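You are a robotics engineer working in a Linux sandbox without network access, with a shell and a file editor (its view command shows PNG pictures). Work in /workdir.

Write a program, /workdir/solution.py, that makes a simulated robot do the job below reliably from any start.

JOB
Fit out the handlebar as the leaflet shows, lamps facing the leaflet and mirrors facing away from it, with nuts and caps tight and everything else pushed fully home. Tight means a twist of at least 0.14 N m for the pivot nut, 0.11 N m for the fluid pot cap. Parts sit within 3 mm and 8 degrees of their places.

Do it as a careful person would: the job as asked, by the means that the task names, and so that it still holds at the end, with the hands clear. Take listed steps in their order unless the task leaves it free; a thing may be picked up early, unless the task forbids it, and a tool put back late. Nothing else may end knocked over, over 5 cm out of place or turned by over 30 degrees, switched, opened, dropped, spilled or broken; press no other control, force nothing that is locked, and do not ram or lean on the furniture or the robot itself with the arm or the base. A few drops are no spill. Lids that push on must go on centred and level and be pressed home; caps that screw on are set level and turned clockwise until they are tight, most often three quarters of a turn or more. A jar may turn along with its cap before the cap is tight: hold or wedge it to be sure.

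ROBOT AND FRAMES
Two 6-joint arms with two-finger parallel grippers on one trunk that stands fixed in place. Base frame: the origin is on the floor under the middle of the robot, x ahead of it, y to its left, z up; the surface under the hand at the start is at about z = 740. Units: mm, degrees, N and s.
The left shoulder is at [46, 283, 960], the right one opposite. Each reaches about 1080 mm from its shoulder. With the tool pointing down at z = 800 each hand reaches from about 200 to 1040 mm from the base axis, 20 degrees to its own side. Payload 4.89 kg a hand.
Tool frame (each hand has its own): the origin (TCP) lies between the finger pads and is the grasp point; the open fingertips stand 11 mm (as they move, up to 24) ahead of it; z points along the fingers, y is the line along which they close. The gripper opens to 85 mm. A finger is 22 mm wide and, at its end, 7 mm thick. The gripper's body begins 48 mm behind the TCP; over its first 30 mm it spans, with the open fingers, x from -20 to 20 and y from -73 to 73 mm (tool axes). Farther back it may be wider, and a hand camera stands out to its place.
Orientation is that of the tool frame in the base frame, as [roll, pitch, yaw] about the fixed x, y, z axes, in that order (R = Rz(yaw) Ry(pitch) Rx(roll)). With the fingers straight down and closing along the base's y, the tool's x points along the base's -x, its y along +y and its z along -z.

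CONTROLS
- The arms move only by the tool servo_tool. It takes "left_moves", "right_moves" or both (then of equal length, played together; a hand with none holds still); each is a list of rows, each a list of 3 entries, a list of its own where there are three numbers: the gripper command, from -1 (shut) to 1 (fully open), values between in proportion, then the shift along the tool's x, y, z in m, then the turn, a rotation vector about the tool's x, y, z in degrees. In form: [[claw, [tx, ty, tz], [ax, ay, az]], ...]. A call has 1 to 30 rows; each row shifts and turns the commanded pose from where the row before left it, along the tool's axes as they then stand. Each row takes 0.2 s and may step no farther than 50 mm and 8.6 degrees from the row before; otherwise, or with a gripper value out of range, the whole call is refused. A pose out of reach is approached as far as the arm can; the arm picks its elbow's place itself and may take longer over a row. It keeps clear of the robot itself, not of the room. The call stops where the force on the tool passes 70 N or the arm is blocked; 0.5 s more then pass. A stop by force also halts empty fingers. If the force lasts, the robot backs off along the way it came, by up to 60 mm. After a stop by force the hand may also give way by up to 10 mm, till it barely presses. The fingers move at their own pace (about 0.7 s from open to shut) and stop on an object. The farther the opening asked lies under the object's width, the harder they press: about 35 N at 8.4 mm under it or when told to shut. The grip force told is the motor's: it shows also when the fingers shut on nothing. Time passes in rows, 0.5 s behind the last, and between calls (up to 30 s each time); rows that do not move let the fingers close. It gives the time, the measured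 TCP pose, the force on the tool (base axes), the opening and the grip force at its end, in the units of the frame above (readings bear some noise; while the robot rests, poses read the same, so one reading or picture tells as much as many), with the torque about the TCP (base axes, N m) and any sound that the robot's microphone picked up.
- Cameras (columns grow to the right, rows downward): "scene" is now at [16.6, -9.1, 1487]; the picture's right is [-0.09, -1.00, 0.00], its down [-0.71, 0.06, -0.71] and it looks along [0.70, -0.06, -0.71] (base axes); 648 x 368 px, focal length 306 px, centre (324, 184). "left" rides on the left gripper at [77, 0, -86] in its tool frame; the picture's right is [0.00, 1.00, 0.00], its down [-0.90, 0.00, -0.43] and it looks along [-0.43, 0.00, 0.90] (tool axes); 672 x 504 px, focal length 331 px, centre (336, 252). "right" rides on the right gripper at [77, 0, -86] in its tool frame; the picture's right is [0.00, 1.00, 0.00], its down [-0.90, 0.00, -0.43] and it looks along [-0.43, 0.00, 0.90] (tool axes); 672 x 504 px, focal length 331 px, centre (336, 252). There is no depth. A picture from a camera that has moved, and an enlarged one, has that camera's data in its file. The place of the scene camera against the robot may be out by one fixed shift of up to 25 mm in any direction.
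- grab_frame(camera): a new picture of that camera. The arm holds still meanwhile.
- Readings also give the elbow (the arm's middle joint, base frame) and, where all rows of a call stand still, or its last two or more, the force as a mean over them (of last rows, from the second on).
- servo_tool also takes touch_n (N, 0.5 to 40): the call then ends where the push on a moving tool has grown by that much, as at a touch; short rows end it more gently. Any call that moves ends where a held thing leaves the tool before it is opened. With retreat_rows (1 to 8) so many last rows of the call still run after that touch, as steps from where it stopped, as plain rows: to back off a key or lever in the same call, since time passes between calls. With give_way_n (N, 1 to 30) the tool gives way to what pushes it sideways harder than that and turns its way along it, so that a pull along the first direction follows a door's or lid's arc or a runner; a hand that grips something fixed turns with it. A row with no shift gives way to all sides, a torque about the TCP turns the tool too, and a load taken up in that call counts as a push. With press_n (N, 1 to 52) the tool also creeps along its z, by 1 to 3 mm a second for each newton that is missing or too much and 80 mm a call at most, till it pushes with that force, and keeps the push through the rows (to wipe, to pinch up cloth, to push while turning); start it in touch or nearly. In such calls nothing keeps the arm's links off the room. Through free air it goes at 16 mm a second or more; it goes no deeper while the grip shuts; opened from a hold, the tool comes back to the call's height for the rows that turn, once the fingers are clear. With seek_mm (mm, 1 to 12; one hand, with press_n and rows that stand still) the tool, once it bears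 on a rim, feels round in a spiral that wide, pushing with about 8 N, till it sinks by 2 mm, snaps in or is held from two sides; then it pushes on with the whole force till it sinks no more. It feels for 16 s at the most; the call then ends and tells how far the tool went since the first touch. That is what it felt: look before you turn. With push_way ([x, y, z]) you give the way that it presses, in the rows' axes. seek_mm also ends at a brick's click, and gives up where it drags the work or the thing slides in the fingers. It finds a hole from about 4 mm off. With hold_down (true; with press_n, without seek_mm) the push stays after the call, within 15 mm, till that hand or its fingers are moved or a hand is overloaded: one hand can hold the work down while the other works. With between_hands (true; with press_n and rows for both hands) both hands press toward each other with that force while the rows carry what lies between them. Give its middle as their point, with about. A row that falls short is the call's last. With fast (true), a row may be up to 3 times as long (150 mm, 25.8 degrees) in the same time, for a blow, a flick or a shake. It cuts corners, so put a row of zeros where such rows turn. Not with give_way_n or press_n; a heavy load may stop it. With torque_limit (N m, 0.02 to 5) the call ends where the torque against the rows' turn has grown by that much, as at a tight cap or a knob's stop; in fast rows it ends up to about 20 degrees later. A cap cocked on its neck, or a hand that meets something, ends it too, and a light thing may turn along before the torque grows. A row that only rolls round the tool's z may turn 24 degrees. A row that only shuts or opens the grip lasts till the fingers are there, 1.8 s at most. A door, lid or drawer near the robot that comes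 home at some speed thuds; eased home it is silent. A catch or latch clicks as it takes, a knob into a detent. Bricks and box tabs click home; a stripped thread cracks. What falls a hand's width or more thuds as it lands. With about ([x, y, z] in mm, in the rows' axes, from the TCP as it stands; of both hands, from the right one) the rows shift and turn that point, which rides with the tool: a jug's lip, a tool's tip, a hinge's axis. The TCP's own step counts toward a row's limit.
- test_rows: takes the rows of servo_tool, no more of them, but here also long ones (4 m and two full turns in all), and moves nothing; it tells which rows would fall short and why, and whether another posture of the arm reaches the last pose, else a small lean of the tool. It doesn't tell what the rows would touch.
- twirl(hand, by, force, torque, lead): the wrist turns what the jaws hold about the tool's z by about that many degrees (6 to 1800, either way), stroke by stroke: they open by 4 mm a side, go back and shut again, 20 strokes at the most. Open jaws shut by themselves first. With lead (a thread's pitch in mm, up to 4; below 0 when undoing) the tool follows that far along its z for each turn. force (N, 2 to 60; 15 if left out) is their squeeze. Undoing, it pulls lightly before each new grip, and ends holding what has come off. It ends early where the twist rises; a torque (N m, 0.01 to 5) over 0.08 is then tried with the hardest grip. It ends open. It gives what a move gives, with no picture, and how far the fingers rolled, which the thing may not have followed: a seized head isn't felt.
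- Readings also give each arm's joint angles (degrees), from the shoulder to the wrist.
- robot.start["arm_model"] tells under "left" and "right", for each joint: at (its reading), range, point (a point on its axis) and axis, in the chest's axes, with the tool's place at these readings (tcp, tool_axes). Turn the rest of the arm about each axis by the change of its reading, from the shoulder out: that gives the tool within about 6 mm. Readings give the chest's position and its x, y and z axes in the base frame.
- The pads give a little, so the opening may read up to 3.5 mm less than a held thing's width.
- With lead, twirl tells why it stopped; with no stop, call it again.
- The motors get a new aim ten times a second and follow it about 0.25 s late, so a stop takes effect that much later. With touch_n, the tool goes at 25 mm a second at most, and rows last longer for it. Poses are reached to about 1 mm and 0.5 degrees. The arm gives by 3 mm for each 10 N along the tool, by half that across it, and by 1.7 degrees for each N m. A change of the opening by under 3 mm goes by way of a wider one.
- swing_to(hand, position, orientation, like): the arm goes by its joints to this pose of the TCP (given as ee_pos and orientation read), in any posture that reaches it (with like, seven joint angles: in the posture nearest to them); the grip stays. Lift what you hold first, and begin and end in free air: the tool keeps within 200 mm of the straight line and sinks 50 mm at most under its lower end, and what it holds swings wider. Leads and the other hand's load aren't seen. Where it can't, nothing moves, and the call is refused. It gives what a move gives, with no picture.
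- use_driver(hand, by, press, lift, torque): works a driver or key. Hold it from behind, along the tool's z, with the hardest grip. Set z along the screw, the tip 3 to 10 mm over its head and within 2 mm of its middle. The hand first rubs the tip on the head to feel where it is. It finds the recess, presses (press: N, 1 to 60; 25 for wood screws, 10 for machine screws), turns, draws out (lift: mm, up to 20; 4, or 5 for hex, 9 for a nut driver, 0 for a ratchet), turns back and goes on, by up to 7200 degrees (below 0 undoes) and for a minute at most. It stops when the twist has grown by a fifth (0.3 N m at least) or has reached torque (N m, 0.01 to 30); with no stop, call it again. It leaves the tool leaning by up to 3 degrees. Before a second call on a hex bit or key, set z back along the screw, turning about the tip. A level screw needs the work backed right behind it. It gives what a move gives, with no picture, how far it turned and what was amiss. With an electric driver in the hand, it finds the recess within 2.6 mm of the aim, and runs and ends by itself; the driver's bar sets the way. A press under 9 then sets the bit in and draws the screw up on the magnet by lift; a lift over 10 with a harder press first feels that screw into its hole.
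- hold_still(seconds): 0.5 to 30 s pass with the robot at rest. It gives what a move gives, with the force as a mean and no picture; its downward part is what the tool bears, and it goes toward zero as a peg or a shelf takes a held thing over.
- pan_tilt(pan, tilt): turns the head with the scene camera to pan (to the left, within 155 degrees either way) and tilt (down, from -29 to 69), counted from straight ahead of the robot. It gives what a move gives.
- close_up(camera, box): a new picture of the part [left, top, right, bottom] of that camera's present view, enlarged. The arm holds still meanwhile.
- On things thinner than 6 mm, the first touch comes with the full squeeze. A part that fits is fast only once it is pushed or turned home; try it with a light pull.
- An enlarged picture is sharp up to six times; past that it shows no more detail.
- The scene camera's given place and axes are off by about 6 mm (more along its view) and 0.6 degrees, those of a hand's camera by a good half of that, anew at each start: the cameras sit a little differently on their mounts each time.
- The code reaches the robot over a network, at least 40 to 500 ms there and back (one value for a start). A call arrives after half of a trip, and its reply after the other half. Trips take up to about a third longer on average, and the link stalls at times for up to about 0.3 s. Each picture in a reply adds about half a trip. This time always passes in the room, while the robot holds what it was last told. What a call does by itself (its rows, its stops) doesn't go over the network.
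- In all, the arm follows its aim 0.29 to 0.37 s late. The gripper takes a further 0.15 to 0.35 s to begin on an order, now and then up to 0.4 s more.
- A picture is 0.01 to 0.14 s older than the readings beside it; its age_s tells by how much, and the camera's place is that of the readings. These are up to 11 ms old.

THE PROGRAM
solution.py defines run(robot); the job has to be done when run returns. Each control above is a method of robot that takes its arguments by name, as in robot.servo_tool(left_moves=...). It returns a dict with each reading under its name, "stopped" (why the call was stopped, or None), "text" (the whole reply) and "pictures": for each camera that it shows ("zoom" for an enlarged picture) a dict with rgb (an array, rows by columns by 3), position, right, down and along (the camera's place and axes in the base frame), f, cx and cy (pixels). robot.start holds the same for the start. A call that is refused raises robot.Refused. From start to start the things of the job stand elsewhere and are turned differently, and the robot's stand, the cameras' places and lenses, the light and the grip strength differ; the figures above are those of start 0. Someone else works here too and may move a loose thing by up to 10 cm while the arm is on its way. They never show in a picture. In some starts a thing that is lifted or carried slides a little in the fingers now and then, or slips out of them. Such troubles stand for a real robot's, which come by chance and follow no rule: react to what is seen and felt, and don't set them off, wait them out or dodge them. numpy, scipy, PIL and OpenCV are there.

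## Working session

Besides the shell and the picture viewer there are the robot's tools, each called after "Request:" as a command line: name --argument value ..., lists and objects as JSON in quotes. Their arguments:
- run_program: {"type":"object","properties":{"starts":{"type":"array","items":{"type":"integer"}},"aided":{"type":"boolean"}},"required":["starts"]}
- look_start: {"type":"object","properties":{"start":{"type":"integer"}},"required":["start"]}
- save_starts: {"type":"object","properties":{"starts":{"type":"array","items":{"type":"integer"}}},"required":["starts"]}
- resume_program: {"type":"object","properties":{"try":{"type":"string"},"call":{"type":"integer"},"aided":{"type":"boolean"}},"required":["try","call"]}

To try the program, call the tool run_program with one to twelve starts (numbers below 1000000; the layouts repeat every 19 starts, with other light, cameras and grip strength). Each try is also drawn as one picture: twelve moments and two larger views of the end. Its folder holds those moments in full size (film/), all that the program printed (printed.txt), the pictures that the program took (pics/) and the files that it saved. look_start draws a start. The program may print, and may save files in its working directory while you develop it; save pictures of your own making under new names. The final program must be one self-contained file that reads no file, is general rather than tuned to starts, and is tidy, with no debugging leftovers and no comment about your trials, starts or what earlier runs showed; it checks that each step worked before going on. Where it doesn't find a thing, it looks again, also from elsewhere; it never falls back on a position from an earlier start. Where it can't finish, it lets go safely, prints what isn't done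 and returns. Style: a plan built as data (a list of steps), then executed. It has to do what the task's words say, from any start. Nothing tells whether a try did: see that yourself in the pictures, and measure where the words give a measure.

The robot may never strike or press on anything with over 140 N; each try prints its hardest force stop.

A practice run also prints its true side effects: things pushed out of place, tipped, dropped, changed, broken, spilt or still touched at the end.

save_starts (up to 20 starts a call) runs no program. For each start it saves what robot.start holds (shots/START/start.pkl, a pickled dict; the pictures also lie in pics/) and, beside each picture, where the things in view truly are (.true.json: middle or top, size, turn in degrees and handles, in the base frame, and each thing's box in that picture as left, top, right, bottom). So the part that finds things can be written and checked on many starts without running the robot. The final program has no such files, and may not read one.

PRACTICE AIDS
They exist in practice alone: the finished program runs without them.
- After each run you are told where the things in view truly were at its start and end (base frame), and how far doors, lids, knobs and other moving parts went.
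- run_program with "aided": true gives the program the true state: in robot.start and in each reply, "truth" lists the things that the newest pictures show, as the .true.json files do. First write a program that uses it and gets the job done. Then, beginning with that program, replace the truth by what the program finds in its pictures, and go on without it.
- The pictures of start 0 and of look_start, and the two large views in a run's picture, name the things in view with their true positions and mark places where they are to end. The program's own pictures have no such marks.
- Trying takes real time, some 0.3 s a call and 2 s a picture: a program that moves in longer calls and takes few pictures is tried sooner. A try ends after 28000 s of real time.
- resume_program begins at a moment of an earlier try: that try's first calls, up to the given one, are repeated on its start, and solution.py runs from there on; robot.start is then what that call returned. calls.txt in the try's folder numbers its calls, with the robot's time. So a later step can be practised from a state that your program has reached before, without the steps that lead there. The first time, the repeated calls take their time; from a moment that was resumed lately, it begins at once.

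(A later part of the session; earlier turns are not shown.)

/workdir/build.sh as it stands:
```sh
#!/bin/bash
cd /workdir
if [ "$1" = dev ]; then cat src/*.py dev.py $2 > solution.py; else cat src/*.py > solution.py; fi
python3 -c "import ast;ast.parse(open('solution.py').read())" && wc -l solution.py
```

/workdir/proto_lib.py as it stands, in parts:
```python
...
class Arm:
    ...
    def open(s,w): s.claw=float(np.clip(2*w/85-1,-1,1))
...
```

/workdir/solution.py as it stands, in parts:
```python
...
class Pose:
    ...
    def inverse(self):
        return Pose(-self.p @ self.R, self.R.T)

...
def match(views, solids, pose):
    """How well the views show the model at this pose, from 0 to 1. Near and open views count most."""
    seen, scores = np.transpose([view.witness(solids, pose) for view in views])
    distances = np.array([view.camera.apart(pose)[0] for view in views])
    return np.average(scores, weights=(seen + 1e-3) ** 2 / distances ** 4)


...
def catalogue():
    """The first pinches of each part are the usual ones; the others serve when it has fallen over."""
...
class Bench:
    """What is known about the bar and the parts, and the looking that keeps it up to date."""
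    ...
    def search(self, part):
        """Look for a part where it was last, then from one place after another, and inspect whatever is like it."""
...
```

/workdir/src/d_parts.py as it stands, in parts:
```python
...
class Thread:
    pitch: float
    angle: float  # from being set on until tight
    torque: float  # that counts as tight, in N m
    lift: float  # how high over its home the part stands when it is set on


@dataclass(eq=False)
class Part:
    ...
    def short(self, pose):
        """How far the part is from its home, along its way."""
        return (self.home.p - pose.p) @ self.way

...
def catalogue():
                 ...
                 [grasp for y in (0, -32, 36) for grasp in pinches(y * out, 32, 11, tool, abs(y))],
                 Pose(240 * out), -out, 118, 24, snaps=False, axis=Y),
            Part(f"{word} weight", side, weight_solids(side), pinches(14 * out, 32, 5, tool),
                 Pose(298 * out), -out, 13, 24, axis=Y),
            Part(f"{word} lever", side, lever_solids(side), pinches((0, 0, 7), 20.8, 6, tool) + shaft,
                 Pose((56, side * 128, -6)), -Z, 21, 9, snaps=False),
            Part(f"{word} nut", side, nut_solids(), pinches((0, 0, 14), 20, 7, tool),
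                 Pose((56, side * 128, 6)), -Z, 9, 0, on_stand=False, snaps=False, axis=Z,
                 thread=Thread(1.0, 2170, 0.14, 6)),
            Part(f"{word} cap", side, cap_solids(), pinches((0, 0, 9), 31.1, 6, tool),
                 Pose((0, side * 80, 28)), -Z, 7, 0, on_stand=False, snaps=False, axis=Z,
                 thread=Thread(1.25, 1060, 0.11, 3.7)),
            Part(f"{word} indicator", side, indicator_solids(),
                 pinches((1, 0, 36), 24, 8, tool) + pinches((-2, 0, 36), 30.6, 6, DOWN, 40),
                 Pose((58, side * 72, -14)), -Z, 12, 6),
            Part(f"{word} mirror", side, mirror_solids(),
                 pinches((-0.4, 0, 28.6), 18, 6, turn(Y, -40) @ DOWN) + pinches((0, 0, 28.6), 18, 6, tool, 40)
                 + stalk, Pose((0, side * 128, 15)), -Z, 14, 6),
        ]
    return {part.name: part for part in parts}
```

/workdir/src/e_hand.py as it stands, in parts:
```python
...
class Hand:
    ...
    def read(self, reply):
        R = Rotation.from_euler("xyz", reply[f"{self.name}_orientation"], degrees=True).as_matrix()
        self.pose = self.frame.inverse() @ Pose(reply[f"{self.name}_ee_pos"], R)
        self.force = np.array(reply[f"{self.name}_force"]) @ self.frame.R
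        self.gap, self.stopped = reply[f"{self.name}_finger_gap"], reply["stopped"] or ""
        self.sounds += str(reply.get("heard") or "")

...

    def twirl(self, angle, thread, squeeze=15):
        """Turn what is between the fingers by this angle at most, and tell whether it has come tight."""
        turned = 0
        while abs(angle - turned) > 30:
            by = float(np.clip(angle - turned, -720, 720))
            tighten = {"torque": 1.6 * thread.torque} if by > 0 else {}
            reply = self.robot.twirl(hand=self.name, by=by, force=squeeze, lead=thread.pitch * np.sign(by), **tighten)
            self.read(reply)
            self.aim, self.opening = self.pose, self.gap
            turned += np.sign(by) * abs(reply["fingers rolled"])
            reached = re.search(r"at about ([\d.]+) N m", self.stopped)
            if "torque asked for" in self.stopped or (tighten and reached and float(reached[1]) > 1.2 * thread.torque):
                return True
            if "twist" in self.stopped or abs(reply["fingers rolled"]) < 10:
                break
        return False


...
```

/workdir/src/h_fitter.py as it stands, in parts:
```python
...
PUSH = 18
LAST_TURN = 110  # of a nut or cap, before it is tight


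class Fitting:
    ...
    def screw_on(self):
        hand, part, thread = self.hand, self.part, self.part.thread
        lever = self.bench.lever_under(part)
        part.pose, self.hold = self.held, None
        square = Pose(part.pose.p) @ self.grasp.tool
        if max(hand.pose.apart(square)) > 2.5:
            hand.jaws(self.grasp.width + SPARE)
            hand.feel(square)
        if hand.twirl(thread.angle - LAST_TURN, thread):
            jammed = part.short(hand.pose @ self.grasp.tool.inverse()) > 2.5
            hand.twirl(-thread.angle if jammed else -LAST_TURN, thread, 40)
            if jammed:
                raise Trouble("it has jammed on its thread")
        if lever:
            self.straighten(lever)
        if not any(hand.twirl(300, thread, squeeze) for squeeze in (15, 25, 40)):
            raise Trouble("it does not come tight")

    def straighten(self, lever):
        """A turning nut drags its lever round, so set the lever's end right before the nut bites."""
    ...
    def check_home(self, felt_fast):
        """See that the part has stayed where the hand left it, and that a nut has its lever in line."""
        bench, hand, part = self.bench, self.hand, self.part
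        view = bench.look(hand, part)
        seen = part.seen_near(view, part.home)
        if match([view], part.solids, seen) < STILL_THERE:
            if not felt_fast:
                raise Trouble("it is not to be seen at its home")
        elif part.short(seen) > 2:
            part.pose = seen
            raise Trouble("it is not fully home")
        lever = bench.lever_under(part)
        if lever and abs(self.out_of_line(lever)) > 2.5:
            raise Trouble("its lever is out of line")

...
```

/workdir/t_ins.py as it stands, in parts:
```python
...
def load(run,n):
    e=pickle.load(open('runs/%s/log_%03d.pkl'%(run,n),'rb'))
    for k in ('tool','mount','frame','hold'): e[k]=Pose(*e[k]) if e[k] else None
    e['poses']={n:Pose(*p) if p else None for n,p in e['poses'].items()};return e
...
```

```bash
cd /workdir && python3 - <<'E'
def edit(p, pairs):
    s=open(p).read()
    for a,b in pairs:
        assert s.count(a)==1,(p,a)
        s=s.replace(a,b)
    open(p,'w').write(s)
edit('src/e_hand.py',[
('def twirl(self, angle, thread, squeeze=15):','def twirl(self, angle, thread, squeeze=15, margin=1.6):'),
('{"torque": 1.6 * thread.torque}','{"torque": margin * thread.torque}'),
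])
edit('src/d_parts.py',[
('''    lift: float  # how high over its home the part stands when it is set on
''','''    lift: float  # how high over its home the part stands when it is set on
    jam: float  # and how high at least when it has jammed
'''),
('Thread(1.0, 2170, 0.14, 6)','Thread(1.0, 2170, 0.14, 6, 3.8)'),
('Thread(1.25, 1060, 0.11, 3.7)','Thread(1.25, 1060, 0.11, 3.7, 2.5)'),
])
edit('src/h_fitter.py',[
('''LAST_TURN = 110  # of a nut or cap, before it is tight
''','''LAST_TURN = 110  # of a nut or cap, before it is tight
TIGHTENING = [(15, 1.6), (25, 1.6), (40, 1.3), (40, 1.15), (40, 1.05)]  # squeeze and margin; a weak grip slips early
'''),
('self.grasp.tool.inverse()) > 2.5\n','self.grasp.tool.inverse()) > thread.jam\n'),
('''        if lever:
            self.straighten(lever)
        if not any(hand.twirl(300, thread, squeeze) for squeeze in (15, 25, 40)):
''','''        part.pose = part.home
        if lever:
            self.straighten(lever)
        if not any(hand.twirl(300, thread, squeeze, margin) for squeeze, margin in TIGHTENING):
'''),
('elif part.short(seen) > 2:','elif part.short(seen) > (part.thread.jam if part.thread else 2):'),
])
E
awk 'length>120 {print FILENAME": "FNR": "length}' src/*.py
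cat > probe.py <<'E'

_whole = run
def run(robot):
    if robot.start["time"] < 100:
        return _whole(robot)
    bench = Bench(robot); hand = bench.hands[-1]; thread = bench.parts['right nut'].thread
    for squeeze, margin in TIGHTENING:
        print(squeeze, margin, hand.twirl(300, thread, squeeze, margin), hand.stopped)
E
cat src/*.py probe.py > solution.py; python3 -c "import ast;ast.parse(open('solution.py').read())"
python3 - <<'E'
import glob,re
v={}
for f in glob.glob('/workdir/runs/0[12]*/printed.txt')+glob.glob('/workdir/runs/03*/printed.txt'):
    part=None
    for l in open(f):
        m=re.match(r'\s*\d+ ([A-Z ]+) real',l)
        if m: part=m[1]
        m=re.search(r'home\? match ([\d.]+) short (-?[\d.]+)',l)
        if m and part and ('NUT' in part or 'CAP' in part): v.setdefault(part,[]).append(float(m[2]))
for k in v: print(k,sorted(v[k]))
E
```

```text
RIGHT NUT [-1.6, -0.3, -0.2, -0.1, -0.1, -0.1, -0.0, 0.0, 0.1, 0.2, 0.3, 0.3, 0.4, 0.4, 0.4, 0.4, 0.4, 0.5, 0.5, 0.5, 0.7, 0.7, 0.8, 0.9, 1.0, 1.2]
LEFT NUT [-0.1, 0.0, 0.1, 0.1, 0.1, 0.2, 0.3, 0.3, 0.4, 0.4, 0.4, 0.5, 0.5, 0.5, 0.5, 0.5, 0.5, 0.5, 0.6, 0.8, 0.8, 1.1, 1.2, 1.3]
LEFT CAP [-0.3, -0.2, -0.0, -0.0, 0.1, 0.1, 0.2, 0.2, 0.2, 0.2, 0.2, 0.2, 0.2, 0.3, 0.3, 0.3, 0.3, 0.3, 0.4, 0.5, 0.5, 0.7, 0.8]
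RIGHT CAP [-0.5, -0.0, 0.0, 0.0, 0.3, 0.4, 0.4, 0.5, 0.5, 0.5, 0.5, 0.6, 0.6, 0.6, 0.6, 0.7, 0.7, 0.8, 0.9, 0.9, 1.0, 1.2]
```

Request:
resume_program --try "033_start219" --call 260

```text
start 219: the program ran to its end; ended at 1167 s after 5 calls; force stops 0; side effects: none; picture: runs/035_start219/film.png
truly, at the start (base frame, mm): ribbed grip middle [579.0, 258.0, 764.0], turned 180.0 degrees; brake lever middle [660.0, 148.0, 755.0], turned 90.0 degrees; ribbed grip middle [579.0, -338.0, 764.0], turned 0.0 degrees; brake lever middle [630.0, -237.0, 748.0], turned -90.0 degrees; bar-end weight middle [580.0, 376.0, 764.0], turned -180.0 degrees; yellow-button switch pod middle [542.0, 116.0, 764.0], turned 178.0 degrees; bar-end weight middle [580.0, -456.0, 764.0], turned 0.0 degrees; red-button switch pod middle [564.0, -201.0, 766.0], turned -7.0 degrees; handlebar mirror middle [846.0, 340.0, 836.0], turned -90.0 degrees; pivot nut middle [604.0, 59.0, 750.0], turned -109.0 degrees; fluid pot cap middle [638.0, -17.0, 747.0], turned -83.0 degrees; indicator lamp middle [659.0, 388.0, 770.0], turned -90.0 degrees; handlebar mirror middle [846.0, -420.0, 836.0], turned -90.0 degrees; pivot nut middle [645.0, -102.0, 750.0], turned -86.0 degrees; fluid pot cap middle [549.0, -114.0, 747.0], turned -76.0 degrees; indicator lamp middle [659.0, -468.0, 770.0], turned -90.0 degrees
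truly, at the end (base frame, mm): ribbed grip middle [740.0, 200.0, 839.0], turned -180.0 degrees; brake lever middle [799.0, 161.0, 836.0], turned 92.0 degrees; ribbed grip middle [740.0, -280.0, 839.0], turned 0.0 degrees; brake lever middle [800.0, -241.0, 840.0], turned -91.0 degrees; bar-end weight middle [740.0, 264.0, 840.0], turned -180.0 degrees; yellow-button switch pod middle [738.0, 126.0, 842.0], turned 180.0 degrees; bar-end weight middle [740.0, -344.0, 840.0], turned 0.0 degrees; red-button switch pod middle [738.0, -206.0, 844.0], turned 0.0 degrees; handlebar mirror middle [846.0, 340.0, 836.0], turned -90.0 degrees; pivot nut middle [604.0, 59.0, 750.0], turned -109.0 degrees; fluid pot cap middle [638.0, -17.0, 747.0], turned -83.0 degrees; indicator lamp middle [659.0, 388.0, 770.0], turned -90.0 degrees; handlebar mirror middle [846.0, -420.0, 836.0], turned -90.0 degrees; pivot nut middle [796.0, -168.0, 856.0], turned -110.0 degrees; fluid pot cap middle [549.0, -114.0, 747.0], turned -76.0 degrees; indicator lamp middle [659.0, -468.0, 770.0], turned -90.0 degrees
15 1.6 True the twist at the wrist rose to the torque asked for
25 1.6 False 
40 1.3 True the twist at the wrist rose to the torque asked for
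40 1.15 True the twist at the wrist rose to the torque asked for
40 1.05 True the twist at the wrist rose to the torque asked for
```

```bash
cd /workdir && ./build.sh && rm -rf old/src_036 && cp -r src old/src_036 && diff old/solution_033.py solution.py; python3 -c "
import importlib.util
s=importlib.util.spec_from_file_location('s','solution.py');m=importlib.util.module_from_spec(s);s.loader.exec_module(m);print(m.catalogue()['left nut'].thread)"
```

```text
1745 solution.py
574a575
>     jam: float  # and how high at least when it has jammed
717c718
<                  thread=Thread(1.0, 2170, 0.14, 6)),
---
>                  thread=Thread(1.0, 2170, 0.14, 6, 3.8)),
720c721
<                  thread=Thread(1.25, 1060, 0.11, 3.7)),
---
>                  thread=Thread(1.25, 1060, 0.11, 3.7, 2.5)),
868c869
<     def twirl(self, angle, thread, squeeze=15):
---
>     def twirl(self, angle, thread, squeeze=15, margin=1.6):
873c874
<             tighten = {"torque": 1.6 * thread.torque} if by > 0 else {}
---
>             tighten = {"torque": margin * thread.torque} if by > 0 else {}
1419a1421
> TIGHTENING = [(15, 1.6), (25, 1.6), (40, 1.3), (40, 1.15), (40, 1.05)]  # squeeze and margin; a weak grip slips early
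1658c1660
<             jammed = part.short(hand.pose @ self.grasp.tool.inverse()) > 2.5
---
>             jammed = part.short(hand.pose @ self.grasp.tool.inverse()) > thread.jam
1661a1664
>         part.pose = part.home
1664c1667
<         if not any(hand.twirl(300, thread, squeeze) for squeeze in (15, 25, 40)):
---
>         if not any(hand.twirl(300, thread, squeeze, margin) for squeeze, margin in TIGHTENING):
1692c1695
<         elif part.short(seen) > 2:
---
>         elif part.short(seen) > (part.thread.jam if part.thread else 2):
Thread(pitch=1.0, angle=2170, torque=0.14, lift=6, jam=3.8)
```

```bash
cd /workdir && cp solution.py old/solution_weak_grip_untried.py && cp runs/033_start210/solution.py solution.py && cmp solution.py old/solution_033.py && rm -rf src && cp -r old/src_033 src && cat src/*.py | cmp - solution.py && echo identical && python3 - <<'E'
from PIL import Image, ImageDraw
import glob, json, numpy as np
# for each try: the last hand picture that shows each of these places well
spots={'left nut':(796,88,858),'headlamp':(799,-40,870),'display':(740,-40,880),'key':(688,-40,845)}
o=Image.new('RGB',(10*160,4*160))
for c,s in enumerate(range(210,220)):
    js=sorted(glob.glob(f'runs/033_start{s}/pics/*_left.json')+glob.glob(f'runs/033_start{s}/pics/*_right.json'))
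    for r,(name,p) in enumerate(spots.items()):
        for f in reversed(js):
            j=json.load(open(f)); d=np.array(p)-j['position']; z=d@j['along']
            if z<60 or np.linalg.norm(d)>260: continue
            u,v=j['cx']+j['f']*(d@j['right'])/z, j['cy']+j['f']*(d@j['down'])/z
            h=j['f']*50/z
            if 70<u<600 and 60<v<260 and (name!='left nut' or abs(u-336)<40 and z<215 and j['along'][2]<-0.85):
                im=Image.open(f[:-4]+'png').convert('RGB').crop((int(u-h),int(v-h),int(u+h),int(v+h))).resize((160,160),Image.LANCZOS)
                ImageDraw.Draw(im).text((2,2),f'{s} {f.split("/")[-1][:-5]}',fill=(255,0,0))
                o.paste(im,(c*160,r*160)); break
o.save('/tmp/ends.png')
o=Image.new('RGB',(5*320,2*260))
for c,s in enumerate(range(210,220)):
    im=Image.open(sorted(glob.glob(f'runs/033_start{s}/film/*.png'))[-1]).convert('RGB'); W,H=im.size
    o.paste(im.crop((int(W*.33),int(H*.22),int(W*.67),int(H*.70))).resize((320,260),Image.LANCZOS),((c%5)*320,(c//5)*260))
a=Image.open('/tmp/ends.png'); b=Image.new('RGB',(1600,640+520)); b.paste(a,(0,0)); b.paste(o,(0,640)); b.save('/tmp/ends.png')
E
```

```text
identical
```

View /tmp/ends.png

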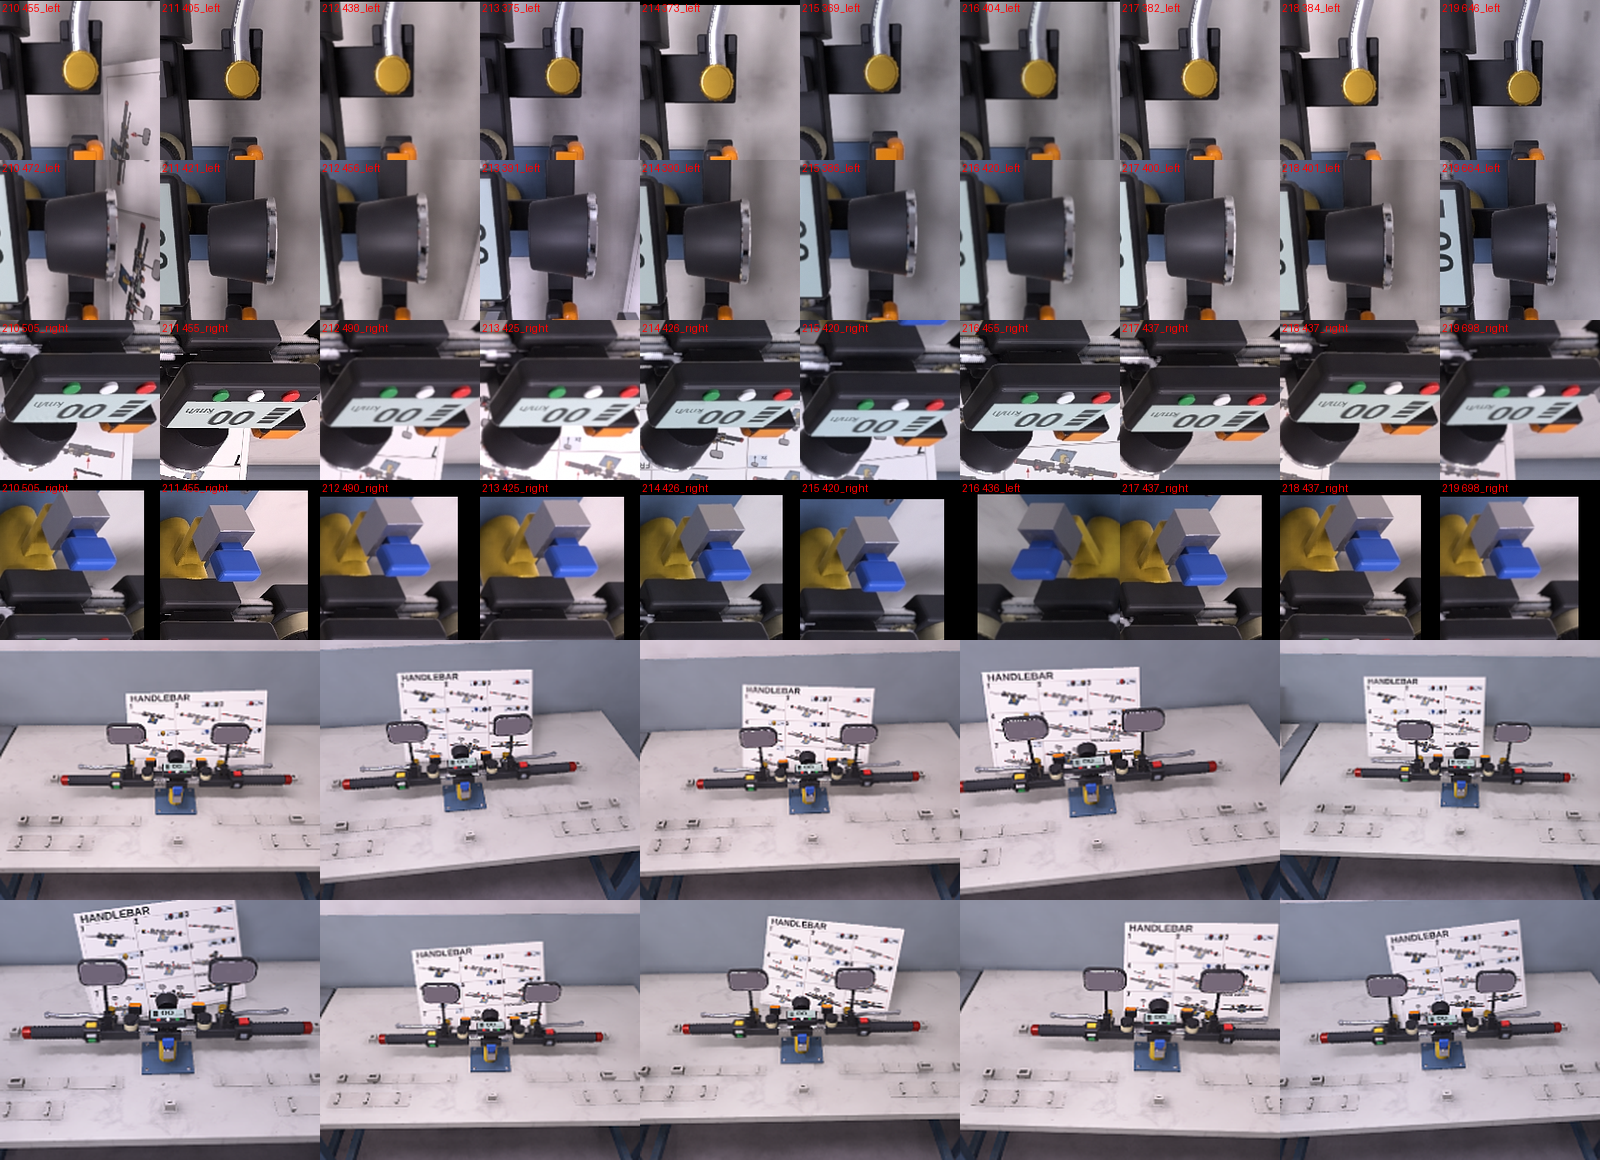

